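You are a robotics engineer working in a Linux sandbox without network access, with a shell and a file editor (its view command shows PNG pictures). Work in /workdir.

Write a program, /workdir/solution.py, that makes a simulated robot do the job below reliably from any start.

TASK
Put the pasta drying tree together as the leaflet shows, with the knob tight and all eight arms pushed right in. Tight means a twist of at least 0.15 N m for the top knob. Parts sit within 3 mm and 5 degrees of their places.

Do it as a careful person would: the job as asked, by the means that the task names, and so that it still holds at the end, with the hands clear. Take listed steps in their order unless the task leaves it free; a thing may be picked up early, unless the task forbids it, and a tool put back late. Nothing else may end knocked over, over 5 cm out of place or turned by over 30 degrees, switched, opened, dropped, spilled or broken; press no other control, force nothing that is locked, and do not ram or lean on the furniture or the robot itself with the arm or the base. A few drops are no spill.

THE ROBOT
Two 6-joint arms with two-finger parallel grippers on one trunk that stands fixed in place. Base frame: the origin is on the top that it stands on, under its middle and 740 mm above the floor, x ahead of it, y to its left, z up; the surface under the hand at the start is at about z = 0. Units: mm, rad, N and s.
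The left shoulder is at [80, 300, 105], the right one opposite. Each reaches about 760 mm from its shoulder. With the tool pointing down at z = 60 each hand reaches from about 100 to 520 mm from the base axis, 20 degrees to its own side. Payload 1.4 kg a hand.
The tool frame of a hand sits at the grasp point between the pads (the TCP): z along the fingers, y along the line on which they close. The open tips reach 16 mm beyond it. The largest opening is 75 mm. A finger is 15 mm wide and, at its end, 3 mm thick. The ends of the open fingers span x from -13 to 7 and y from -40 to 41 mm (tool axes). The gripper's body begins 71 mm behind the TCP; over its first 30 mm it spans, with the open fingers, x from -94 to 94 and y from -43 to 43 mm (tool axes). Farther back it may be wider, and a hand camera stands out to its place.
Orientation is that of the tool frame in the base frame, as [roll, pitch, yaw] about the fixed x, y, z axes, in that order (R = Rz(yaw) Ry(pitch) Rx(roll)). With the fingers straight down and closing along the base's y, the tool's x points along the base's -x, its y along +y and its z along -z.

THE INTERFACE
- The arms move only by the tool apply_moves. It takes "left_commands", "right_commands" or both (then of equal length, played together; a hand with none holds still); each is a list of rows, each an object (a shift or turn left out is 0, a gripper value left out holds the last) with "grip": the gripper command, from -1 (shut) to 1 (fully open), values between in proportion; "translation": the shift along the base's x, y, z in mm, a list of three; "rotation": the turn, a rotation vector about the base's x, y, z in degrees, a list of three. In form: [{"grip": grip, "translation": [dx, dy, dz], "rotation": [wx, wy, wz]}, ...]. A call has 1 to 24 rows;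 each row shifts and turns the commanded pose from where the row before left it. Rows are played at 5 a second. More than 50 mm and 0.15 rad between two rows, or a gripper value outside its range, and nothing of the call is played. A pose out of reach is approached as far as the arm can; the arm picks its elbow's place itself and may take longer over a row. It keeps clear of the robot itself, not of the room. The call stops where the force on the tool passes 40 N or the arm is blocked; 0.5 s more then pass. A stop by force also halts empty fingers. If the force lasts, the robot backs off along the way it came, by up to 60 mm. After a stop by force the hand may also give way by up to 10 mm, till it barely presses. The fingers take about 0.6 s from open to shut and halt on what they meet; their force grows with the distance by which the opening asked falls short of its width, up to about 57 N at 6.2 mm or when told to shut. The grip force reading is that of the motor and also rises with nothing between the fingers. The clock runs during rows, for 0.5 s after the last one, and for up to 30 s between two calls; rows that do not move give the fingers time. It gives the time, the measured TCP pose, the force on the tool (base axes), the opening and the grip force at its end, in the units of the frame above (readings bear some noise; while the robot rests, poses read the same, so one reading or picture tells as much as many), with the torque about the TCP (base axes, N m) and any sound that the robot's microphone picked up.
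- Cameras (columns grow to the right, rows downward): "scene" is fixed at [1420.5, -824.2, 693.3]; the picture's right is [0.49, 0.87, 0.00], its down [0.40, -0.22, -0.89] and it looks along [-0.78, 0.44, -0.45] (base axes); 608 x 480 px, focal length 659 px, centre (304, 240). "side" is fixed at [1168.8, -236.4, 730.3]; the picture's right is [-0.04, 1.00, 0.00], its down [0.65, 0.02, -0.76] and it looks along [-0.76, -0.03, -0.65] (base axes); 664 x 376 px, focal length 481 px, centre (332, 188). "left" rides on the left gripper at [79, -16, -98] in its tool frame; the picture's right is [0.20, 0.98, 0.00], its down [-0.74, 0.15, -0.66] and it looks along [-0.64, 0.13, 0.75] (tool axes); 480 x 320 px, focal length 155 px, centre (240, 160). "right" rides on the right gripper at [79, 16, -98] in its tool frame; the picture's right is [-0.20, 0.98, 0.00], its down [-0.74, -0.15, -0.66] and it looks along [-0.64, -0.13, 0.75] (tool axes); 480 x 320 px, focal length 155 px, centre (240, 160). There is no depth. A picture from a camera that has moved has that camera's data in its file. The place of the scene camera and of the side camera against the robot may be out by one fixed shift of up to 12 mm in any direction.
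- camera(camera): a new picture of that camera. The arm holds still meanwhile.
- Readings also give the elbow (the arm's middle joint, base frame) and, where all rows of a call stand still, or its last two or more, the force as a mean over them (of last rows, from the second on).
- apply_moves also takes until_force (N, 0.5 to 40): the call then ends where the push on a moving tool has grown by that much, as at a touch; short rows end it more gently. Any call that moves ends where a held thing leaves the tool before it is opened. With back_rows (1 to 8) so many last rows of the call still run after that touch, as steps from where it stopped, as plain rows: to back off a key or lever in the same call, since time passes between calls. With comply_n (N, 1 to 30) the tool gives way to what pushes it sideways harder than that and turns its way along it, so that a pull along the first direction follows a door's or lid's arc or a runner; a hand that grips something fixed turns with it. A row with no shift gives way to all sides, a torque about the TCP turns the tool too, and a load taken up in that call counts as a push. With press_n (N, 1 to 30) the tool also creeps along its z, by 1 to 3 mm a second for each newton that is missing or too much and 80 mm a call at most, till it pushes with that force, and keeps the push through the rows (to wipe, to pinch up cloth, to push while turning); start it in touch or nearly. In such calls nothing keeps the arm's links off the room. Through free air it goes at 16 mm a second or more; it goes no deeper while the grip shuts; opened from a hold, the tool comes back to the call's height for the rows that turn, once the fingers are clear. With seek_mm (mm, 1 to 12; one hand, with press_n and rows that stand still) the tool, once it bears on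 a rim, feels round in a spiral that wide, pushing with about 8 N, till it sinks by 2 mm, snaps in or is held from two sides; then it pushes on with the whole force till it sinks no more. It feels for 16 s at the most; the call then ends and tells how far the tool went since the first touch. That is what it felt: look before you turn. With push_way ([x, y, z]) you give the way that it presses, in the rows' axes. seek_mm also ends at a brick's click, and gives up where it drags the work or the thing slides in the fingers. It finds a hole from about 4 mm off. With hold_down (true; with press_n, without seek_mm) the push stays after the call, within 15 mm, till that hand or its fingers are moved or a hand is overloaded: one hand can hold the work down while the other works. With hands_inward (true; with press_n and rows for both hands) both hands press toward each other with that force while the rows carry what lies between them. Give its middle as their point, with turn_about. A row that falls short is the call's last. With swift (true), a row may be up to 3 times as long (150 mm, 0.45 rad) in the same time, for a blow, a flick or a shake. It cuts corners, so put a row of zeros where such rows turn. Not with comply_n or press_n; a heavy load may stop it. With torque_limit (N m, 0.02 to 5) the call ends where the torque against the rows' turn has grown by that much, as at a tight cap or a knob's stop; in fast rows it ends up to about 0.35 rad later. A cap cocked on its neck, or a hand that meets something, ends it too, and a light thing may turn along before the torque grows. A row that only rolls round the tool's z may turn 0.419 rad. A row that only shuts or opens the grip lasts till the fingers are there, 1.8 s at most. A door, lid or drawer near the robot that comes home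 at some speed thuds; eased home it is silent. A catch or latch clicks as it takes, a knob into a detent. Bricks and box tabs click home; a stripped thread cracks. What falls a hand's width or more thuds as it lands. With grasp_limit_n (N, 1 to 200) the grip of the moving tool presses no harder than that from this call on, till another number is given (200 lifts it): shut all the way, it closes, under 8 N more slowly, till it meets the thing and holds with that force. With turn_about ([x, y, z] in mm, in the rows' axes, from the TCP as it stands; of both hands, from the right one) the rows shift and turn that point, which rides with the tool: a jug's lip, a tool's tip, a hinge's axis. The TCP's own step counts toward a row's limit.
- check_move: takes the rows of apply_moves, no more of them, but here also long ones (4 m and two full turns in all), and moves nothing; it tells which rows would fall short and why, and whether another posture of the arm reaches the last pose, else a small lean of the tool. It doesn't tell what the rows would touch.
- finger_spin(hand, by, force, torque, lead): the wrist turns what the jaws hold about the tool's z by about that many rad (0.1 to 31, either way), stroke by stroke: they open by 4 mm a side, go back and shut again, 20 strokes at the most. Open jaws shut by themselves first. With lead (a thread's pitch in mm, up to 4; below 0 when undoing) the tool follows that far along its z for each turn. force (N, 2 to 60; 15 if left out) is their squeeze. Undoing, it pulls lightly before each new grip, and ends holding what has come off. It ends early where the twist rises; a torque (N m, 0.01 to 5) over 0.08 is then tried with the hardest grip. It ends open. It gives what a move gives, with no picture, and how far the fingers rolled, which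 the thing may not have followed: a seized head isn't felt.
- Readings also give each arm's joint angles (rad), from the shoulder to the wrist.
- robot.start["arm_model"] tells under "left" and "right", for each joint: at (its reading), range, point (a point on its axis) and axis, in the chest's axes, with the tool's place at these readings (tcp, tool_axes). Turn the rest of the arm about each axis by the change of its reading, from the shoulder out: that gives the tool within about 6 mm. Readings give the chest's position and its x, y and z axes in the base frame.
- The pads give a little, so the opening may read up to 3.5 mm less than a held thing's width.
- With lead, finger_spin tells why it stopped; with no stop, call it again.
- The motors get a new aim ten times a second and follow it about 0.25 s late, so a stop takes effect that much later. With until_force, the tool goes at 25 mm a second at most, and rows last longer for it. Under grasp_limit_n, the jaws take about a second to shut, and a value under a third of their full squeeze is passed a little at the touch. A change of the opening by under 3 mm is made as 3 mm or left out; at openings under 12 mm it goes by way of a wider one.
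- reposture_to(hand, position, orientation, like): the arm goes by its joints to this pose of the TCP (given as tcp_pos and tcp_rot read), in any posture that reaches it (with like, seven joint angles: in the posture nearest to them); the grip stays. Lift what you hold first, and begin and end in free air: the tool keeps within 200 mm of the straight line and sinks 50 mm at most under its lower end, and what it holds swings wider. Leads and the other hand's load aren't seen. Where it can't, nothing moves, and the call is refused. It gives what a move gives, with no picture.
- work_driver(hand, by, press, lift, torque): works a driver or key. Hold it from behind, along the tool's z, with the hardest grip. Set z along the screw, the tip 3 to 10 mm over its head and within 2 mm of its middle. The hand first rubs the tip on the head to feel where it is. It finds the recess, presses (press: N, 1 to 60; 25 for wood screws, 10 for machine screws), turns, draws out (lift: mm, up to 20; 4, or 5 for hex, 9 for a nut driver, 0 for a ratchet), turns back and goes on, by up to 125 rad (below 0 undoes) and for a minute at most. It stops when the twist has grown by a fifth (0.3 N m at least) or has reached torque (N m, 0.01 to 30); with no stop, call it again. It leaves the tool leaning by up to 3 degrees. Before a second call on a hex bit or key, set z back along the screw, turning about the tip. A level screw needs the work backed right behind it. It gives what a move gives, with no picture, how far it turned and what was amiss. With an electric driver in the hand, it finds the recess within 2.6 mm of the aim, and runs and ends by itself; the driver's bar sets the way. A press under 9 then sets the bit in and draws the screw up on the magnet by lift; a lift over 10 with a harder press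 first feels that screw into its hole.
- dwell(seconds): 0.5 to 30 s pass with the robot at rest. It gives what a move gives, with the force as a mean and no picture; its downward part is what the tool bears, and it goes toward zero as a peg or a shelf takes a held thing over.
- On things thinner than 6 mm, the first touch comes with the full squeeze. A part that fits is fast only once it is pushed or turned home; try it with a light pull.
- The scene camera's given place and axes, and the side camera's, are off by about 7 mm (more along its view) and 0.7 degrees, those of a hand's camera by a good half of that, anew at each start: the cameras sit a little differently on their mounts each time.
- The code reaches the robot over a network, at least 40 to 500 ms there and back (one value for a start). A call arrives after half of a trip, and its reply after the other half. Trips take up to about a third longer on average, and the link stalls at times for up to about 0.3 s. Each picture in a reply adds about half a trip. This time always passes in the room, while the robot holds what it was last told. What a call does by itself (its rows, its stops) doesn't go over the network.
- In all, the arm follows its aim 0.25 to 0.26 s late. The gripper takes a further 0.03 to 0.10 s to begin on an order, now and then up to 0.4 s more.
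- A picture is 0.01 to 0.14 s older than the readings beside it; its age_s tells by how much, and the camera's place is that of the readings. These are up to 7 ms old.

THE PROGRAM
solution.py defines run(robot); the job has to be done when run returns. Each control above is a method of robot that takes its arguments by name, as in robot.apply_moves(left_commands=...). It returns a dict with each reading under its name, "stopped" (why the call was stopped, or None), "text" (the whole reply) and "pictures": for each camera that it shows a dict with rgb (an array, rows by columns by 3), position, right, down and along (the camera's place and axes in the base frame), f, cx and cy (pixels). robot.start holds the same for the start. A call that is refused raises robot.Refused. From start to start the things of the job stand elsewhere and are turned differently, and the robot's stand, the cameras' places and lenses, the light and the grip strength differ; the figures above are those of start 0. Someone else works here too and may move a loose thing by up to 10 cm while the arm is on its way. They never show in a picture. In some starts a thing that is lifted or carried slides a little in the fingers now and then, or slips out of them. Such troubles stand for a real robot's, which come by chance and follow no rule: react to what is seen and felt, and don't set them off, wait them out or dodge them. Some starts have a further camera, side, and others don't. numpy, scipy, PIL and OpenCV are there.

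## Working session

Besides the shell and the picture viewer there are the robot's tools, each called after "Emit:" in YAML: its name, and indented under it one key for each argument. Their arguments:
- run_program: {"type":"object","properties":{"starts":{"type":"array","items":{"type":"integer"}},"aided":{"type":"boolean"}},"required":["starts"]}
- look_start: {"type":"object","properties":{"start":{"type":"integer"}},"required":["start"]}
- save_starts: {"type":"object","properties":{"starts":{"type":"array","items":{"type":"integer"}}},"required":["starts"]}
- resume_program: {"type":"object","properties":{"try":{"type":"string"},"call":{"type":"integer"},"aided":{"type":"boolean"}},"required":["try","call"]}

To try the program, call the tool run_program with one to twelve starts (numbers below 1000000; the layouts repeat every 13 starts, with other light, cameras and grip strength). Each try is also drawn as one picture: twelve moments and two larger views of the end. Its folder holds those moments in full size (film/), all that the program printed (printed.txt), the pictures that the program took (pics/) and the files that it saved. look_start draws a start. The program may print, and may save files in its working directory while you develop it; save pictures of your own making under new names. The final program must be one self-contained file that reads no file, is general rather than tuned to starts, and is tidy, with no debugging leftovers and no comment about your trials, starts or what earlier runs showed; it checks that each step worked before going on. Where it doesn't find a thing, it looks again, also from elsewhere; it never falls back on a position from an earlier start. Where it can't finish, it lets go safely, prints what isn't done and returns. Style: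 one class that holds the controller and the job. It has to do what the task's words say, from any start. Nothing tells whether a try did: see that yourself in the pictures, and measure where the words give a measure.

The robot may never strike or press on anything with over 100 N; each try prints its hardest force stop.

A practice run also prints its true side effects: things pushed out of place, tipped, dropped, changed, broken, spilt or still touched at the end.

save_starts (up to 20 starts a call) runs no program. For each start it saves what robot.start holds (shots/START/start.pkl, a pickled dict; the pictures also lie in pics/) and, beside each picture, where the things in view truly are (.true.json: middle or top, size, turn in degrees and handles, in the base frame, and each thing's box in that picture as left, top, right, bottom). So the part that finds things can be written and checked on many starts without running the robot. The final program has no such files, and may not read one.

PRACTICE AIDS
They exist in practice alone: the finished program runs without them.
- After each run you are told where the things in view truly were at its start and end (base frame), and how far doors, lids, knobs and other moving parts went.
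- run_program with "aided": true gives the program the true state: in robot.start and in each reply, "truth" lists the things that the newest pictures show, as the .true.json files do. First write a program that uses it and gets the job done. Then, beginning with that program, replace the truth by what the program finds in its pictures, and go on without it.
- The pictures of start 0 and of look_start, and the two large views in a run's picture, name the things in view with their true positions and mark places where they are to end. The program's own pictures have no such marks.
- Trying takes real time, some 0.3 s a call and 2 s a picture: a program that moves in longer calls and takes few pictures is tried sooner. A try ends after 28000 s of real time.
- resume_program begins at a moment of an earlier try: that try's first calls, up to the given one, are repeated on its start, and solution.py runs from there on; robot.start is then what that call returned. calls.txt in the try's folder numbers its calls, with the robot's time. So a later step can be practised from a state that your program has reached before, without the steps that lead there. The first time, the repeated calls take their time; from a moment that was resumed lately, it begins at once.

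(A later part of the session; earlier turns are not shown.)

```bash
cd /workdir && ./sm 039 | head -150
```

```text
=== 039_start27 END wall 4236 robot 3968 cpu 214
fit the post 1 :: [230 #73 t=441] FAILURE the post doesn't go in
fit the knob 1 :: [403 #130 t=829] FAILURE the knob isn't where it was
fit the knob 2 :: [411 #131 t=850] event scene found knob 1.0 False [-75.03 248.75 17.5 ]
=== 039_start28 END wall 4406 robot 4164 cpu 191
=== 039_start29 END wall 4316 robot 3767 cpu 445
push in arm 3 1 :: [664 #161 t=1409] FAILURE the dowel doesn't show
=== 039_start30 END wall 4128 robot 3907 cpu 174
fit the upper foot 1 :: [55 #23 t=119] event scene found upper foot 0.96 True [341.62 -30.32 15. ]
fit the upper foot 1 :: [56 #24 t=119] FAILURE the upper foot doesn't show
=== 039_start31 END wall 3875 robot 3595 cpu 212
=== 039_start32 END wall 4188 robot 3703 cpu 393
fit the upper foot 1 :: | 56 apply_moves stopped in row 6 (right hand): the held thing left the tool; the commanded pose is now the measured one ['stopped in row 6 (right
fit the upper foot 1 :: [56 #21 t=115] FAILURE the upper foot slipped out of the fingers
fit the upper foot 2 :: [61 #22 t=132] event scene found upper foot 0.95 False [174.78 -59.07 15. ]
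fit the collar 1 :: | 217 apply_moves None ["right hand out of reach, approached as far as the arm can: row 5 (row 5: the arm would meet the robot's body; short by 5.0 mm
fit the collar 1 :: | 218 apply_moves None ["right hand out of reach, approached as far as the arm can: row 1 (row 1: the arm would meet the robot's body; short by 9.0 mm
fit the collar 1 :: | 219 apply_moves None ["right hand out of reach, approached as far as the arm can: row 1 (row 1: the arm would meet the robot's body; short by 10.0 m
fit the collar 1 :: [219 #80 t=472] FAILURE the collar isn't where it was
fit the collar 2 :: [227 #82 t=488] event side found collar 0.97 False [ 49.04 136.13 15. ]
=== 039_start33 END wall 1997 robot 1825 cpu 131
fit the post 1 :: [260 #83 t=467] FAILURE the post doesn't go in
fit the dark hub 1 :: | 513 apply_moves stopped in row 7 (right hand): the held thing left the tool; the commanded pose is now the measured one ['stopped in row 7 (right 
fit the dark hub 1 :: [513 #163 t=948] FAILURE the dark hub slipped out of the fingers
fit the dark hub 2 :: [560 #186 t=1043] FAILURE the dark hub isn't to be found
fit the dark hub 3 :: [609 #209 t=1146] FAILURE the dark hub isn't to be found
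fit the dark hub 4 :: [663 #232 t=1237] FAILURE the dark hub isn't to be found
fit the dark hub 5 :: | 693 apply_moves None ['left hand out of reach, approached as far as the arm can: row 15 (row 15: joint 4 at its end (1 is at the shoulder); short 
fit the dark hub 5 :: [693 #248 t=1292] FAILURE a move of the left arm was hindered
fit the dark hub 6 :: [742 #271 t=1390] FAILURE the dark hub isn't to be found
fit the dark hub 7 :: [792 #294 t=1478] FAILURE the dark hub isn't to be found
fit the dark hub 8 :: [838 #317 t=1569] FAILURE the dark hub isn't to be found
fit the dark hub 8 :: Not done: fit the dark hub, fit the knob, tighten the knob, push in arm 1, push in arm 2, push in arm 3, push in arm 4, push in arm 5, push in arm 6
=== 039_start34 END wall 4049 robot 3829 cpu 164
fit the knob 1 :: [338 #109 t=642] event right found knob 0.93 True [ 60.56 110.84 17.5 ]
fit the knob 1 :: [339 #110 t=642] FAILURE the knob has moved
=== 039_start35 END wall 4261 robot 4017 cpu 186
tighten the knob 1 :: | 349 apply_moves None ["right hand out of reach, approached as far as the arm can: row 1 (row 1: the arm can't take that pose from this posture; sh
=== 039_start36 END wall 3734 robot 3379 cpu 296
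=== 039_start37 END wall 4222 robot 3733 cpu 410
fit the knob 1 :: | 277 check_move None ["left hand would fall short: row 3, 4, 5, 6, 7, 8, 9, 10, 11, 12, 13, 14, 15, 16, 17 (row 3: the arm would meet the robot's body;
fit the knob 1 :: [292 #93 t=595] FAILURE there is no free way for the left arm
```

```bash
cd /workdir && ls runs/039_start33 runs/039_start33/film; ./st 039_start33 'fit the dark hub 1' | cut -c1-260 | head -90; ./st 039_start33 'fit the dark hub 2' | cut -c1-260 | head -60
```

```text
runs/039_start33:
calls.txt
ck_260.pkl
ck_32.pkl
ck_401.pkl
ck_448.pkl
ck_48.pkl
ck_501.pkl
ck_513.pkl
ck_560.pkl
ck_609.pkl
ck_663.pkl
ck_693.pkl
ck_742.pkl
ck_792.pkl
ck_92.pkl
film
film.png
log.pkl
log.txt
pics
printed.txt
solution.py

runs/039_start33/film:
00_0s.png
01_51s.png
02_155s.png
03_254s.png
04_412s.png
05_603s.png
06_927s.png
07_1056s.png
08_1161s.png
09_1314s.png
10_1490s.png
11_1580s.png
[501 #160] STEP fit the dark hub 1
[501 #160] FETCH dark hub direct 11.1 right detour inf None
[501 #160] TAKE right dark hub [-28.87 -0.89 26.03 -6.6 131.88 2.94] [-18.88 55.32 56.64 20.01 -3.48 -3.12]
[504 #161] hover [-1.32 -2.34 1.67 0.04 -0.03 0.05] [0.77 0.41 0.34 0.22 0.17 0.7 ]
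[507 #162] at grasp [-10.3 1.78 0.5 -0.09 -0.66 -0.04]
[511 #163] lifted 58.5 [-9.72 0.01 -1.38 -0.14 -1.94 0.41] [0.8 0.52 0.83 0.34 1.52 0.53]
 | 513 apply_moves stopped in row 7 (right hand): the held thing left the tool; the commanded pose is now the measured one ['stopped in row 7 (right 
[513 #163] FAILURE the dark hub slipped out of the fingers
[513 #163] STEP fit the dark hub 2
[525 #171] SEARCH dark hub [ 656.34 -327.57 0. ]
[528 #172] SEARCH dark hub [ 668.74 -426.15 15. ]
[530 #173] SEARCH dark hub [ 670.25 -430.52 15. ]
[532 #174] SEARCH dark hub [ 600. -300. 0.]
[534 #175] SEARCH dark hub [ 600. -500. 0.]
[536 #176] SEARCH dark hub [ 800. -500. 0.]
[538 #177] SEARCH dark hub [ 400. -300. 0.]
[540 #178] SEARCH dark hub [ 400. -500. 0.]
[542 #179] SEARCH dark hub [ 400. -100. 0.]
[545 #180] SEARCH dark hub [ 600. -700. 0.]
[548 #181] SEARCH dark hub [ 200. -300. 0.]
[550 #182] SEARCH dark hub [ 200. -100. 0.]
[552 #183] SEARCH dark hub [200. 100. 0.]
[554 #184] SEARCH dark hub [ 0. -100. 0.]
[557 #185] SEARCH dark hub [ 0. 100. 0.]
[560 #186] FAILURE the dark hub isn't to be found
```

```bash
cd /workdir && cat src/control.py src/job.py
```

```text
# ---------------------------------------------------------------- the controller and the job

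class Failure(Exception):
    """A step didn't work."""


class NoWay(Failure):
    """An arm can't get to where it is wanted."""


# A part's seat is a pose in its base's frame. Coming from above, it meets the base at the height of the mouth when
# it is still depth above that seat, and passes over the base from clear on. Seated, it can turn by play degrees.
Joint = namedtuple('Joint', 'base seat mouth depth clear play')


class Assembler:
    """Drives the two arms and builds the tree."""

    JOINTS = {'upper foot': Joint('lower foot', rz(np.pi / 2), 30, 30, 30, (0, 0, 0.3)),
              'post': Joint('upper foot', shift(z=2), 30, 28, 28, (1, 1, 0.4)),
              'pale hub': Joint('post', shift(z=208), 290, 82, 92, (0.2, 0.2, 0.5)),
              'collar': Joint('post', shift(z=234), 290, 56, 66, (0, 0, 0)),
              'dark hub': Joint('post', shift(z=264) @ rz(np.pi / 4), 290, 26, 36, (0.2, 0.2, 0.5)),
              'knob': Joint('post', shift(z=298), 300, 2, 10, (0.2, 0.2, 0))}
    ASIDE = ((0, 0), (0, 0), (1, 0), (-1, 0), (0, 1), (0, -1))
    TRIES = 8

    DITHER = np.repeat([1.55, -1.42, 1.29, -1.17, 1.05, -0.94, 0.83, -0.72, 0.6, -0.45, 0, 0], 2)[:-1]
    DITHER_WAYS = np.array([1, 1, -1, 1, -1, 1])
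    PARKED = {hand: DEG * np.array([(azimuth, *bend, 72, 0, 0) for bend in ((-12, 65), (-30, 65), (15, 60))
                                    for azimuth in ways])
              for hand, ways in zip(HANDS, ((10, 30, 55), (-25, -10, -40, -60)))}
    STATIONS = {'right': ((-30, -1), (0, -1), (30, -1), (25, 1), (-10, 1), (-45, 1)),
                'left': ((-70, -1), (-40, -1), (-10, -1), (20, -1))}

    def __init__(self, robot):
        self.robot, self.reply = robot, robot.start
        self.rng = np.random.default_rng(0)
        self.world = World(robot.start, self.rng)
        self.room = Room(self.world, self.rng)
        self.aim = {hand: read_pose(robot.start, hand) for hand in HANDS}
        self.sag, self.adrift = {hand: np.zeros(6) for hand in HANDS}, set()
        self.held, self.width = dict.fromkeys(HANDS), {}
        self.bracing = self.working = self.site = None
        self.arms = dict.fromkeys((hub, i) for hub in ('pale hub', 'dark hub') for i in range(4))
        self.explored = self.tight = self.checked = False

    # ------------------------------------------------------------ moving

    def call(self, name, **arguments):
        try:
            self.reply = getattr(self.robot, name)(**arguments)
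        except self.robot.Refused as refused:
            raise Failure(str(refused)) from refused
        for hand in HANDS:
            self.world.read(hand, ik(hand, read_pose(self.reply, hand)))
            self.world.opening[hand] = self.reply[hand + '_gripper_width']
        return self.reply

    def rows(self, hand, commands):
        poses = np.concatenate([self.aim[hand][None], fk(hand, commands)])
        turns = rotvec(poses[1:] @ inv(poses[:-1])) / DEG
        return [{'translation': step.tolist(), 'rotation': turn.tolist()}
                for step, turn in zip(np.diff(poses[:, :3, 3], axis=0), turns)]

    def send(self, hand, rows, aim, **options):
        """Plays rows that end at a commanded pose. False if they are cut short, which leaves that pose adrift."""
        reply = self.call('apply_moves', **{hand + '_commands': rows}, **options)
        halted = reply['stopped'] or 'out of reach' in reply['text']
        self.aim[hand] = read_pose(reply, hand) if halted else aim
        if halted:
            self.adrift.add(hand)
        return not halted and 'leant on' not in reply['text']

    def play(self, hand, commands, vetted=True):
        """Plays joint commands, one for each row; long steps are split."""
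        q = np.vstack([ik(hand, self.aim[hand]), np.clip(commands, Q_LOW + 0.02, Q_HIGH - 0.02)])
        far, turn = gap(fk(hand, q[:-1]), fk(hand, q[1:]))
        splits = np.ceil(np.maximum(far / 46, turn / 0.138) + 1e-9)
        times = np.concatenate([i + np.arange(1, n + 1) / n for i, n in enumerate(splits)])
        q = np.array([np.interp(times, np.arange(len(q)), joint) for joint in q.T]).T
        for first in range(0, len(q), 24):
            batch = q[first:first + 24]
            if vetted:
                self.vet(hand, batch)
            played = self.send(hand, self.rows(hand, batch), fk(hand, batch[-1]))
            self.check_holds()
            if not played:
                raise Failure(f'a move of the {hand} arm was hindered')

    def vet(self, hand, commands):
        """Asks the robot about moves that pass close to itself, and keeps farther from what it objects to."""
        world, room = self.world, self.room
        if room.rooms(hand, commands, hand_balls(hand, 75), None, [world.arm_balls(OTHER[hand])]).min() < 40:
            text = self.robot.check_move(**{hand + '_commands': self.rows(hand, commands)})['text']
            short = re.search(r'fall short: row (\d+)', text)
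            if short:
                if 'other arm' in text:
                    room.elbow_room += 10
                else:
                    room.body_room += 3
                    room.refused[hand].append(ik(hand, world.arm(hand, commands[int(short.group(1)) - 1])[0]))
                raise NoWay(f'the {hand} arm would come too near the robot')

    def check_holds(self):
        for hand, part in self.held.items():
            if part and self.world.opening[hand] < self.width[hand] - 5:
                self.held[hand] = None
                self.world.lose(part)
                raise Failure(f'the {part.name} slipped out of the fingers')

    def effort(self, hand, q):
        """How far the command has to lie beyond the readings to carry the load."""
        frames, part, torque = chain(hand, q), self.held[hand], 0
        if part:
            torque = torques(frames, apply(frames[-1] @ part.pose, part.shape.middle), part.shape.weight * EZ)
        return SAG + self.sag[hand] + torque / STIFFNESS

    def track(self, hand, readings):
        """Commands that lead the readings by the joints' friction."""
        q = self.world.joints[hand]
        lead = np.clip((ik(hand, self.aim[hand]) - self.effort(hand, q) - q) / friction(hand, q), -1, 1)
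        commands = []
        for wanted in readings:
            lead, q = np.clip(lead + (wanted - q) / (0.12 * DEG), -1, 1), wanted
            commands.append(q + self.effort(hand, q) + friction(hand, q) * lead)
        return np.array(commands)

    def follow(self, hand, path, pace=42.0, vetted=True):
        """Goes through true joint angles, slowly at both ends."""
        readings = np.array([self.world.joints[hand]] + [self.world.readings_for(hand, T) for T in fk(hand, path[1:])])
        marks = np.r_[0, np.cumsum(norm(np.diff(readings, axis=0) * JOINT_REACH) + 1e-6)]
        stops = [0.0]
        while stops[-1] < marks[-1]:
            stops.append(stops[-1] + min(pace, 8 + stops[-1], 5 + 0.45 * (marks[-1] - stops[-1])))
        stops += [marks[-1]] * 2
        if marks[-1] > 0.5:
            readings = np.array([np.interp(stops[1:], marks, joint) for joint in readings.T]).T
            self.play(hand, self.track(hand, readings), vetted)

    def slide(self, hand, *poses, pace=18.0, vetted=True):
        """Goes in straight lines through true tool poses."""
        stops = [self.world.place(hand)]
        for T in poses:
            stops += list(blend(stops[-1], T, np.linspace(0, 1, int(gap(stops[-1], T)[0] / 15) + 2)[1:]))
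        self.follow(hand, ik(hand, np.array(stops)), pace, vetted)

    def back_out(self, hand, *poses):
        """Slides out of a tight place, as far as the robot allows, and goes on if that is cut short."""
        for _ in range(3):
            with suppress(Failure):
                return self.slide(hand, *poses, vetted=False)

    def shake(self, hand, readings, lag=0):
        """Goes to some readings with a dying shake, which frees the joints of their friction."""
        strokes = np.outer(self.DITHER, friction(hand, readings) * self.DITHER_WAYS)
        self.play(hand, readings + self.effort(hand, readings) + strokes + lag)

    def realign(self, hand):
        """If a move was cut short, finds the commanded pose again from where a shake leaves the arm."""
        if hand in self.adrift:
            self.sag[hand] = np.zeros(6)
            self.shake(hand, self.world.joints[hand])
            self.aim[hand] = fk(hand, self.world.joints[hand] + self.effort(hand, self.world.joints[hand]))
            self.adrift.discard(hand)

    def settle(self, hand, T, learning=0.6):
        """Comes to rest at a true pose, and learns from what is left how far the joints sag there."""
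        wanted = self.world.readings_for(hand, T)
        self.shake(hand, wanted)
        self.sag[hand] += learning * np.clip(wanted - self.world.joints[hand], -DEG, DEG)

    def ease(self, hand, T):
        """Goes a short way straight to a true pose, without lagging aside."""
        wanted = self.world.readings_for(hand, T)
        self.shake(hand, wanted, np.outer(ramp(np.arange(len(self.DITHER)), 13, 0), self.world.joints[hand] - wanted))

    def centre(self, hand, tool, tip, way, cameras):
        """Lines up the held part's tip with a way that it is to go; tool gives the pose for that, as last seen."""
        def miss():
            point = apply(self.held[hand].pose, tip)
            return norm(np.cross(apply(self.world.place(hand), point) - apply(tool(), point), way))
        for _ in range(3):
            for _ in range(3):
                self.settle(hand, tool())
                if miss() < 0.9:
                    break
            self.look(*cameras)
            self.say('  centred %.1f' % miss()) #D
            if miss() < 1.2:
                break

    def approach(self, hand, T, way):
        """Comes to a true pose along a way, and on the last stretch makes up for what the arm lags."""
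        self.slide(hand, moved(T, -1.5 * way), moved(T, -way))
        self.sag[hand] += np.clip(self.world.readings_for(hand, moved(T, -way)) - self.world.joints[hand], -DEG, DEG)
        self.slide(hand, T)

    def grip(self, hand, opening, force=200):
        self.send(hand, [{'grip': float(np.clip(opening / 37.5 - 1, -1, 1))}] * 2, self.aim[hand], grasp_limit_n=force)
        return self.world.opening[hand]

    def posture(self, hand):
        return ik(hand, self.world.place(hand))

    def carried(self, hand, opening):
        """The balls of a hand and of what it holds, in the tool's frame."""
        part, balls = self.held[hand], [hand_balls(hand, opening)]
        if part:
            balls.append(np.column_stack([carry(part.pose, part.shape.balls), part.shape.balls[:, 3]]))
        return np.vstack(balls)

    def arm_at(self, hand, tools):
        """The balls of an arm and of what it holds, at these tool poses."""
        centres, radii = arm_balls(chain(hand, ik(hand, np.array(tools))), self.carried(hand, 75))
        return centres.reshape(-1, 3), np.tile(radii, len(tools))

    def freedom(self, hand, reserved=()):
        """The room that an arm has at any joint angles, as things stand and with some balls reserved."""
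        return partial(self.room.rooms, hand, carried=self.carried(hand, self.world.opening[hand]),
                       scene=self.room.scene([self.held[hand]]), others=[self.world.arm_balls(OTHER[hand]), *reserved])

    def go(self, hand, goal):
        """Goes to true joint angles by a free way."""
        for _ in range(4):
            path = self.room.route(self.posture(hand), goal, self.freedom(hand))
            if path is None:
                break
            self.sag[hand] *= np.exp(-norm(path[-1] - path[0]))
            with suppress(NoWay):
                self.follow(hand, path)
                return self.realign(hand)
        raise NoWay(f'there is no free way for the {hand} arm')

    def park(self, hand, reserved=()):
        """Draws an arm up and out of the other one's way."""
        rooms = np.minimum(self.freedom(hand, reserved)(self.PARKED[hand]), (30, 30, 30, 45))
        self.go(hand, self.PARKED[hand][(3 * rooms[:, :3].min(1) + rooms[:, 3]).argmax()])

    def travel(self, hand, *tools):
        """Goes to the first of some tool poses; the other arm makes room for all of them, unless it is bracing."""
        q, other = ik(hand, np.array(tools)), OTHER[hand]
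        self.working = hand, q[-1]
        if self.bracing != other:
            if self.freedom(hand)(q)[:, 3].min() > 20:
                with suppress(NoWay):
                    return self.go(hand, q[0])
            reserved = [self.arm_at(hand, tools)]
            try:
                self.park(other, reserved)
            except NoWay:
                self.park(hand)
                self.park(other, reserved)
        self.go(hand, q[0])

    # ------------------------------------------------------------ looking

    def snap(self, camera):
        return self.world.develop(camera, self.robot.camera(camera=camera)['pictures'][camera])

    def look(self, *cameras):
        """Takes pictures; gives the parts that they show where these are thought to be."""
        return set().union(*(self.world.see(camera, self.snap(camera)) for camera in cameras))

    def expect(self, part, *cameras):
        """True if a part, or the tree that it is built into, shows in its place. If it plainly isn't there, the step
        fails."""
        world, root = self.world, part.root()
        signs = {other for other in world.family(root) if part.fitted and other.fitted} | {part}
        if any(signs & self.look(*cameras) for _ in range(3)):
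            return True
        if part.misses > 1:
            self.look(*(camera for camera in world.cameras if camera not in HANDS))
        if part.misses > 1:
            if not part.fitted:
                world.lose(root if root.misses > 1 and not root.fitted else part)
            raise Failure(f"the {part.name} isn't where it was")
        return False

    def view(self, hand, targets, near, far, liking, reserved=()):
        """Takes a hand's camera to where it shows these points, clear of reserved balls. True if it got there."""
        candidates = self.room.viewpoints(hand, targets.mean(0), near, far, liking)[:350]
        if not len(candidates):
            return False
        candidates = candidates[self.freedom(hand, reserved)(candidates).min(1) > 18][:40]
        shown = [self.world.shows(hand, T, targets) for T in fk(hand, candidates)]
        for i in np.argsort(np.arange(len(shown)) / 120 - np.array(shown))[:3]:
            if shown[i] >= 0.5:
                with suppress(NoWay):
                    self.go(hand, candidates[i])
                    return True
        return False

    def look_at(self, place, near=200, far=330, side=0 * EZ):
        """Looks down on a place, best from one side, with the nearest hand that can. Gives the parts seen."""
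< truncated lines 298-419 >
...cene or self.room.scene([part])) for hand in HANDS}

    def rates_here(self, part, scene=None):
        return self.rates(part, self.world.place(part), self.way_out(part), scene)

    def way_out(self, part):
        """The move that frees a part: out of its socket, or upward and, from the end of an arm's reach, nearer."""
        place = self.world.place(part)[:3, 3]
        if part.parent and part.root().fitted:
            return 40 * unit((place - self.world.place(part.parent)[:3, 3]) * [1, 1, 0])
        inward = min((base - place for base in BASE.values()), key=norm)
        return self.UP + 20 * unit(inward) * (norm(inward) > 660 and not part.parent)

    @staticmethod
    def choose(part, start, goal):
        """The best grasp to take a part from one rated place to another: its cost, hand, pose, width and squaring."""
        _, widths, costs, squarings = part.shape.grasps
        totals = {hand: costs + start[hand][0] + goal[hand][0] for hand in HANDS}
        hand = min(totals, key=lambda hand: totals[hand].min())
        best = totals[hand].argmin()
        return totals[hand][best], hand, start[hand][1][best], widths[best], squarings[best]

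    def twins(self, hand, goals, way):
        """Goals for the held part with their symmetric twins, and what each costs."""
        part = self.held[hand]
        goals = (np.reshape(goals, (-1, 1, 4, 4)) @ part.shape.symmetries).reshape(-1, 4, 4)
        return goals, self.fitness(hand, goals @ inv(part.pose), way, self.width[hand], self.room.scene([part]))

    def twin(self, hand, goals, way):
        """That one of the goals and their twins which best suits the part as it is held."""
        goals, cost = self.twins(hand, goals, way)
        if np.isinf(cost.min()):
            raise Failure(f"the {self.held[hand].name} can't be put in its place as it is held")
        return goals[cost.argmin()]

    def spots(self, part, count):
        """Some poses in which a part could lie on the table, clear of everything and of the tree's site."""
        rng, room, shape, n = self.rng, self.room, part.shape, 4000
        spots = shift(rng.uniform(80, 620, n), rng.uniform(-700, 220, n)) @ rz(rng.uniform(0, 2 * np.pi, n))
        spots = spots @ np.array(shape.rests)[rng.integers(len(shape.rests), size=n)]
        centres, radii = carry(spots, shape.balls), shape.balls[:, 3]
        apart = np.minimum(room.lookup(room.table, centres[..., :2]), norm(centres - self.site[:3, 3]) - 125)
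        for other, T in room.scene([part]):
            apart = np.minimum(apart, to_boxes(apply(inv(T), centres), other.boxes))
        return spots[np.argsort(-np.minimum((apart - radii).min(1), 30), kind='stable')[:count]]

    # ------------------------------------------------------------ taking and leaving

    def fetch(self, part, goals, way=UP):
        """Gets a part into a hand that can take it to one of the goals, by way of the table if need be."""
        for hand, held in self.held.items():
            if held is part and self.twins(hand, goals, way)[1].min() < 20:
                return hand
            if held:
                self.put(hand, self.spots(held, 400))
        for fair in (14, 20, 26, 32):
            self.locate(part)
            start, goal = self.rates_here(part), self.rates(part, goals, way)
            direct, detours = self.choose(part, start, goal), []
            for spot in self.spots(part, 150) if direct[0] > fair else ():
                between = self.rates(part, spot)
                first = self.choose(part, start, between)
                detours.append((first[0] + min(self.choose(part, between, goal)[0], 1000) + 5, first, spot))
                if detours[-1][0] < fair:
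                    break
            cost, first, spot = min(detours, key=lambda detour: detour[0], default=(np.inf, None, None))
            self.say('FETCH', part.name, 'direct %.1f' % direct[0], direct[1], 'detour %.1f' % cost, first and (round(first[0], 1), first[1], spot[:3, 3])) #D
            if min(direct[0], cost) > 2 * fair:
                self.scout(apply(self.world.place(part), part.shape.middle))
            elif direct[0] < cost:
                self.pick(direct[1], part, *direct[2:])
                return direct[1]
            else:
                self.pick(first[1], part, *first[2:])
                self.put(first[1], spot)
        raise Failure(f'there is no way to grasp the {part.name}')

    def take(self, hand, part, grasp, width, opening, force):
        """Closes the fingers on a part, with the tool at a pose in the part's frame."""
        world = self.world
        planned = world.place(part) @ grasp
        self.say('TAKE', hand, part.name, untwist(grasp) * U, ik(hand, planned) / DEG) #D
        self.grip(hand, opening)
        self.travel(hand, planned @ shift(z=-self.BACK), planned)
        if not self.expect(part, hand):
            raise Failure(f"the {part.name} doesn't show")
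        tool = world.place(part) @ grasp
        self.say('hover', untwist(inv(planned) @ tool) * U, np.sqrt(np.diag(world.doubt(part, hand))) * U) #D
        if gap(tool, planned)[0] > 15 or gap(tool, planned)[1] > 8 * DEG:
            raise Failure(f'the {part.name} has moved')
        try:
            self.approach(hand, tool, 24 * tool[:3, 2])
            self.expect(part, hand)
            miss, turn = gap(world.place(hand), world.place(part) @ grasp)
            self.say('at grasp', untwist(inv(world.place(hand)) @ world.place(part) @ grasp) * U) #D
            if miss > 12 or turn > 8 * DEG:
                raise Failure(f'the {part.name} has moved')
            if miss > 3 or part.fitted:
                self.settle(hand, world.place(part) @ grasp)
            if not width - 5 < self.grip(hand, 0, force) < width + 3:
                raise Failure(f'the fingers missed the {part.name}')
        except Failure:
            self.release(hand, opening)
            world.jog(part, 3)
            raise

    def pick(self, hand, part, grasp, width, squaring):
        """Takes a part and lifts it."""
        world, way = self.world, self.way_out(part)
        self.take(hand, part, grasp, width, self.gape(width, way), 8 if part.name == 'dowel' else 40)
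        world.hold(part, hand)
        part.pose, grasp = inv(squaring) @ part.pose, grasp @ squaring
        world.loosen(part, sigmas((0.7, 4, 0.7), (4, 1.5, 4)), world.place(hand))
        world.constrain(part, hand, grasp, world.place(hand), sigmas((np.inf, 0.4, np.inf), (0.5, np.inf, 0.5)))
        self.held[hand], self.width[hand] = part, width
        self.slide(hand, moved(world.place(hand), way))
        self.examine(hand)
        self.say('lifted', world.opening[hand], untwist(part.pose @ grasp) * U, np.sqrt(np.diag(world.doubt(part, hand))) * U) #D

    def examine(self, hand):
        """Finds how the held part sits in the fingers, where it may have slid."""
        part = self.held[hand]
        for scale in (0.5, 5, 12):
            self.world.jog(part, scale)
            if part in self.look(hand):
                return
        self.call('dwell', seconds=0.5)
        self.check_holds()
        if part.misses > 1:
            raise Failure(f"the {part.name} doesn't show in the fingers")

    def release(self, hand, opening):
        self.held[hand] = None
        self.grip(hand, opening)
        self.back_out(hand, self.world.place(hand) @ shift(z=-self.BACK))

    def put(self, hand, goals):
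        """Sets the held part down on the table."""
        world, part = self.world, self.held[hand]
        goal = self.twin(hand, goals, self.UP)
        self.travel(hand, moved(goal, self.UP) @ inv(part.pose), goal @ inv(part.pose))
        with suppress(Failure):
            self.examine(hand)
        self.check_holds()
        self.slide(hand, moved(goal, -1.5 * EZ) @ inv(part.pose))
        self.say('put', part.name, untwist(inv(goal) @ world.place(part)) * U) #D
        world.lay(part, goal, sigmas((4, 4, 0), (0, 0, 2.5)))
        self.release(hand, self.gape(self.width[hand]))
        self.expect(part, hand)

    # ------------------------------------------------------------ the feet, the post and what goes on it

    def choose_site(self):
        """Where the lower foot is to lie, and the parts that are in the way there. The tree mustn't come between
        an arm and the parts that it has to fetch, and the post should go in without being laid down again."""
        world, room, post = self.world, self.room, self.world.part['post']
        x, y, yaw = grid(np.arange(200, 440, 15), np.arange(-280, 40, 15), circle(24)[:12])
        sites, foot = shift(x, y) @ rz(yaw), world.part['lower foot'].shape.balls[:, :3]
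        cross = carry(sites, np.vstack([foot, apply(rz(np.pi / 2), foot)]))
        cost = np.hypot(x - 310, y + 100) / 20 + 100 * ramp(room.lookup(room.table, cross[..., :2]).min(1), 25, 5)
        nearness = {}
        for part in (part for part in world.parts if part.name != 'lower foot'):
            T, balls = world.place(part), cross[:, :len(foot) * (1 if part.name == 'upper foot' else 2)]
            nearness[part] = ramp(to_boxes(apply(inv(T), balls), part.shape.boxes).min(1), 40, 20)
            cost += (8 if part.name in world.part else 100) * nearness[part]
            if part.name not in ('upper foot', 'post', 'dowel'):
                nearer = min(BASE.values(), key=lambda base: norm(base - T[:3, 3]))
                reach = to_segment(sites[:, :3, 3], nearer, T[:3, 3])
                cost += 12 * ramp(reach, 230 if part.name == 'rack' else 150, 50) ** 2
        start, totals = self.rates_here(post), {}
        for i in np.argsort(cost)[:150]:
            goal = self.rates(post, sites[i] @ shift(z=2))
            totals[i] = cost[i] + min(self.choose(post, start, goal)[0], 12 + min(goal['right'][0].min(), 12))
        best = min(totals, key=totals.get)
        self.say('site', totals[best], x[best], y[best], yaw[best] / DEG, [(p.name, n[best]) for p, n in nearness.items() if n[best]]) #D
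        return sites[best], [part for part, near in nearness.items() if near[best] > 0.5]

    def lay_foot(self):
        """Clears a site that both arms reach well, and lays the lower foot there."""
        world, foot = self.world, self.world.part['lower foot']
        for body in world.bodies:
            if body.shape:
                self.locate(body)
        self.site, blockers = self.choose_site()
        for part in blockers:
            spots = self.spots(part, 40)
            self.put(self.fetch(part, spots), spots)
        self.put(self.fetch(foot, self.site), self.site)
        foot.fitted = True

    def watch(self, hand, points, tools, near, liking):
        """Brings the other hand's camera to where it shows these points, if it can. Gives the cameras that do."""
        watched = self.view(OTHER[hand], points, near, near + 130, liking, [self.arm_at(hand, tools)])
        return [hand] + [OTHER[hand]] * watched

    def mate(self, hand, joint, seat):
        """Lowers the held part into a twin of its seat, watched by both hands. Where it sticks, it is lifted a little,
        lined up anew and tried a little to one side. Gives the cameras that show it."""
        world, part, base = self.world, self.held[hand], self.world.part[joint.base]
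        nose = (joint.mouth - joint.depth) * EZ
        tip, above, home = apply(inv(seat), nose), joint.clear + 12, min(3.5, 0.8 * joint.depth)

        def tool(height, aside=(0, 0)):
            return world.place(base) @ moved(seat, (*aside, height)) @ inv(part.pose)

        def offset():
            return apply(inv(world.place(base)) @ world.place(part), tip) - nose

        def lower(aim, aside):
            """Goes down, in short steps while the part lags. Gives the height at which it stops."""
            height, step = aim, 11
            for count in range(16):
                aim -= step
                self.ease(hand, tool(aim, aside))
                sunk, height = height - offset()[2], offset()[2]
                self.say('  eased', round(aim), aside, offset(), self.reply[hand + '_ft_force']) #D
                if height < 0.7 * home or (count and sunk < 2):
                    break
                step = min(18 if sunk > step - 3.5 else 6, height + 4)
            world.jog(base, 0.5)
            world.jog(part, 0.5)
            self.look(*cameras)
            self.say('  looked', offset()) #D
            return offset()[2]

        planned = tool(above)
        self.travel(hand, planned, tool(0))
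        self.examine(hand)
        mouth = apply(world.place(base), np.outer(joint.mouth + np.array([-12, 0, 12]), EZ))
        own = unit(world.place(world.cameras[hand])[:3, 3] - mouth[1])
        cameras = self.watch(hand, mouth, [tool(joint.depth), tool(0), tool(above)], 130,
                             lambda away: -3 * (away @ own) ** 2 - 2 * away[:, 2] ** 2)
        self.expect(base, *cameras)
        self.say('MATE', part.name, cameras, offset(), ik(hand, tool(0)) / DEG) #D
        if gap(planned, tool(above))[0] > 25 or gap(planned, tool(above))[1] > 15 * DEG:
            raise Failure(f'the {base.name} has moved')
        try:
            height = joint.depth
            self.slide(hand, tool(above), tool(height + 5))
            for aside in self.ASIDE:
                self.centre(hand, partial(tool, height + 5, aside), tip, EZ, cameras)
                height = lower(height + 5, aside)
                if height < home:
                    return cameras
                height = min(height, joint.depth + 2)
                self.slide(hand, moved(world.place(hand), 4 * EZ), tool(height + 5))
            raise Failure(f"the {part.name} doesn't go in")
        except Failure:
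            if self.held[hand]:
                self.back_out(hand, tool(above))
            else:
                self.seat(part, joint, [hand])
            raise

    def seat(self, part, joint, cameras):
        """Leaves a part in its seat, and makes sure that it stays there."""
        world, hand = self.world, cameras[0]
        world.reset(part, world.part[joint.base], joint.seat, sigmas(0.5, 0.7),
                    scatter(sigmas((0.25, 0.25, 0.05), joint.play)))
        self.release(hand, self.gape(self.width[hand]))
        world.jog(part, 0.5)
        if part not in self.look(*cameras) and part not in self.look_at(apply(world.place(part), part.shape.middle)):
            self.expect(part, *HANDS)
        self.say('SEATED', part.name, part.misses, untwist(inv(joint.seat) @ part.pose) * U, self.true(part.name)) #D
        part.fitted = True

    def fit(self, name):
        world, joint = self.world, self.JOINTS[name]
        part, base, way = world.part[name], world.part[joint.base], (joint.clear + 12) * EZ
        self.locate(base)
        hand = self.fetch(part, world.place(base) @ joint.seat, way)
        seat = inv(world.place(base)) @ self.twin(hand, world.place(base) @ joint.seat, way)
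        self.seat(part, joint, self.mate(hand, joint, seat))
```

```bash
cd /workdir && cat src/control.py src/job.py | sed -n 292,422p
```

```text
                    self.go(hand, candidates[i])
                    return True
        return False

    def look_at(self, place, near=200, far=330, side=0 * EZ):
        """Looks down on a place, best from one side, with the nearest hand that can. Gives the parts seen."""
        ring = place + 40 * rz(circle(6))[:, :3, 0]
        for hand in sorted(HANDS, key=lambda hand: norm(BASE[hand] - place) + 1000 * bool(self.held[hand])):
            if self.view(hand, ring, near, far, lambda away: 3 * away @ (EZ + side)):
                return self.chart(hand)
        return set()

    def scout(self, place):
        """Looks at a place from all round, and maps the room anew."""
        for side in rz(circle(4))[:, :3, 0]:
            self.look_at(place, 250, 450, 0.6 * side)
        self.room.remap()

    def locate(self, part):
        """Looks for a thing until its place is known: where it was last, at patches that weren't made out, and
        all over the table."""
        world, room, root = self.world, self.room, part.root()
        if root.found and root.misses < 2:
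            return
        last = apply(world.place(root), root.shape.middle) * [1, 1, 0]
        self.look(*world.cameras)
        places = [np.r_[cell, 0] for cell in room.cells[::20, ::20][room.table[::20, ::20] > 0]]
        hints = [hint for some in world.hints.values() for hint in some if room.lookup(room.table, hint[None, :2]) > 0]
        places = [place for some in (hints, places) for place in sorted(some, key=lambda place: norm(place - last))]
        for place in [last] * bool(root.play.any()) + places:
            if root.found and root.misses < 2:
                return
            self.say('SEARCH', root.name, place) #D
            self.look_at(place)
        if not root.found or root.misses > 1:
            raise Failure(f"the {root.name} isn't to be found")

    def rise(self, hand):
        """Goes up from the start, leaning the tool as the wrist needs it. An arm that is swung aside keeps its hand
        narrow and turned away from the middle of the table."""
        start, azimuth = read_pose(self.reply, hand), self.world.joints[hand][0]
        facing = rz(azimuth)
        heights = np.linspace(start[2, 3], 345, 12)
        lean = facing @ ry(-np.interp(heights, (start[2, 3], 250, 345), (0, 34, 55)) * DEG) @ inv(facing)
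        commands = ik(hand, moved(lean @ pose(start[:3, :3]), start[:3, 3] + np.outer(heights - start[2, 3], EZ)))
        commands += azimuth * np.outer(ramp(np.arange(12), -1, 2), (0.15, 0, 0, 0, -0.16, -0.6))
        self.grip(hand, 4)
        self.play(hand, np.vstack([commands[:1], commands, commands[-1:], commands[-1:]]))

    def chart(self, camera):
        picture = self.snap(camera)
        self.room.note(camera, picture)
        return self.world.see(camera, picture)

    def explore(self):
        """Finds the parts and maps the table, sweeping each hand's camera over it from above all that stands there."""
        world = self.world
        for camera in world.cameras if not self.room.views else ():
            picture = world.develop(camera, self.robot.start['pictures'][camera])
            world.see(camera, picture)
            if camera not in HANDS:
                self.room.note(camera, picture)
        for hand in HANDS:
            if world.place(hand)[2, 3] < 300:
                self.rise(hand)
            self.grip(hand, 75)
        for camera in world.cameras:
            self.look(camera) if camera in HANDS else self.chart(camera)
        for hand, stations in self.STATIONS.items():
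            for azimuth, side in stations:
                with suppress(NoWay):
                    goal = np.array([azimuth, 1, 72, 75, -29 * side, 108 * side]) * DEG
                    self.follow(hand, np.array([self.posture(hand), goal]), 60)
                    self.chart(hand)
        self.room.remap()
        self.explored = True

    # ------------------------------------------------------------ choosing grasps

    BACK, UP = 58, 40 * EZ

    @staticmethod
    def gape(width, way=EZ):
        """The opening with which the fingers come to a thing of this width and leave it, by the way that it moves."""
        return min(75.0, width + (22 if width > 20 else 12 if unit(way)[2] > 0.5 else 34))

    def strain(self, hand, stages, opening, scene):
        """What it costs to pass through tool poses (stage, choice); infinite where it can't be done."""
        q = ik(hand, stages)
        spare = leeway(self.world.rough_readings(hand, stages)).min(0) / self.room.LEEWAY
        cost = np.where(spare > 0.6, 12 * ramp(spare, 5, 0) ** 3 + 25 * ramp(spare, 1, 0.6), np.inf)
        wrist = norm((stages @ pose(p=-TOOL))[..., :2, 3] - BASE[hand][:2]).min(0)
        cost += 4 * ramp(wrist, 150, 50) ** 2 + 2 * ramp(q[..., 2].min(0), 55 * DEG, 20 * DEG) ** 2
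        cost += 6 * ramp(np.abs(q[..., 4]).max(0), 55 * DEG, 85 * DEG) ** 2
        for failed in self.room.shunned[hand]:
            cost += 5 * ramp(norm((q[0] - failed) * JOINT_REACH), 150, 30)
        room, balls = np.full(len(cost), np.inf), hand_balls(hand, opening)
        others = [self.world.arm_balls(OTHER[hand])] * (self.bracing == OTHER[hand])
        for stage in q:
            fit = np.isfinite(cost)
            if fit.any():
                room[fit] = np.minimum(room[fit], self.room.rooms(hand, stage[fit], balls, scene, others).min(1))
                cost[room < -2] = np.inf
        return cost + 5 * ramp(room, 12, 0) ** 2 + 25 * ramp(room, 2, -2)

    def fitness(self, hand, tools, way, width, scene):
        """The cost of tool poses at which a part is taken or left. If it moves sideways, the camera has to lead."""
        sideways = unit(way)[2] < 0.5
        cost, leads = np.full(len(tools), np.inf), (tools[:, :3, 0] @ unit(way) <= -0.4) | ~sideways
        T = tools[leads]
        stages = np.array([T, T @ shift(z=-self.BACK), moved(T, way)])
        cost[leads] = self.strain(hand, stages, self.gape(width, way), scene)
        return cost + sideways * (3 * ramp(tools[:, :3, 2] @ unit(way), -0.35, 0.1) + 2 * tools[:, 2, 1] ** 2)

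    def rate(self, hand, part, places, way, scene):
        """For each grasp of a part: the least cost of having it at one of these places, from where it moves by
        way, and the grasp's symmetric twin that has this cost."""
        poses, widths, *_ = part.shape.grasps
        twins = part.shape.symmetries[:, None] @ poses
        tools = (np.reshape(places, (-1, 1, 1, 4, 4)) @ twins).reshape(-1, len(poses), 4, 4)
        cost = np.full(tools.shape[:2], np.inf)
        for width in np.unique(widths):
            chosen = (widths == width) & (tools[..., 2, 2] < 0.6)
            cost[chosen] = self.fitness(hand, tools[chosen], way, width, scene)
        return cost.min(0), twins[cost.argmin(0) % len(twins), np.arange(len(poses))]

    def rates(self, part, places, way=UP, scene=None):
        return {hand: self.rate(hand, part, places, way, scene or self.room.scene([part])) for hand in HANDS}

    def rates_here(self, part, scene=None):
        return self.rates(part, self.world.place(part), self.way_out(part), scene)
```

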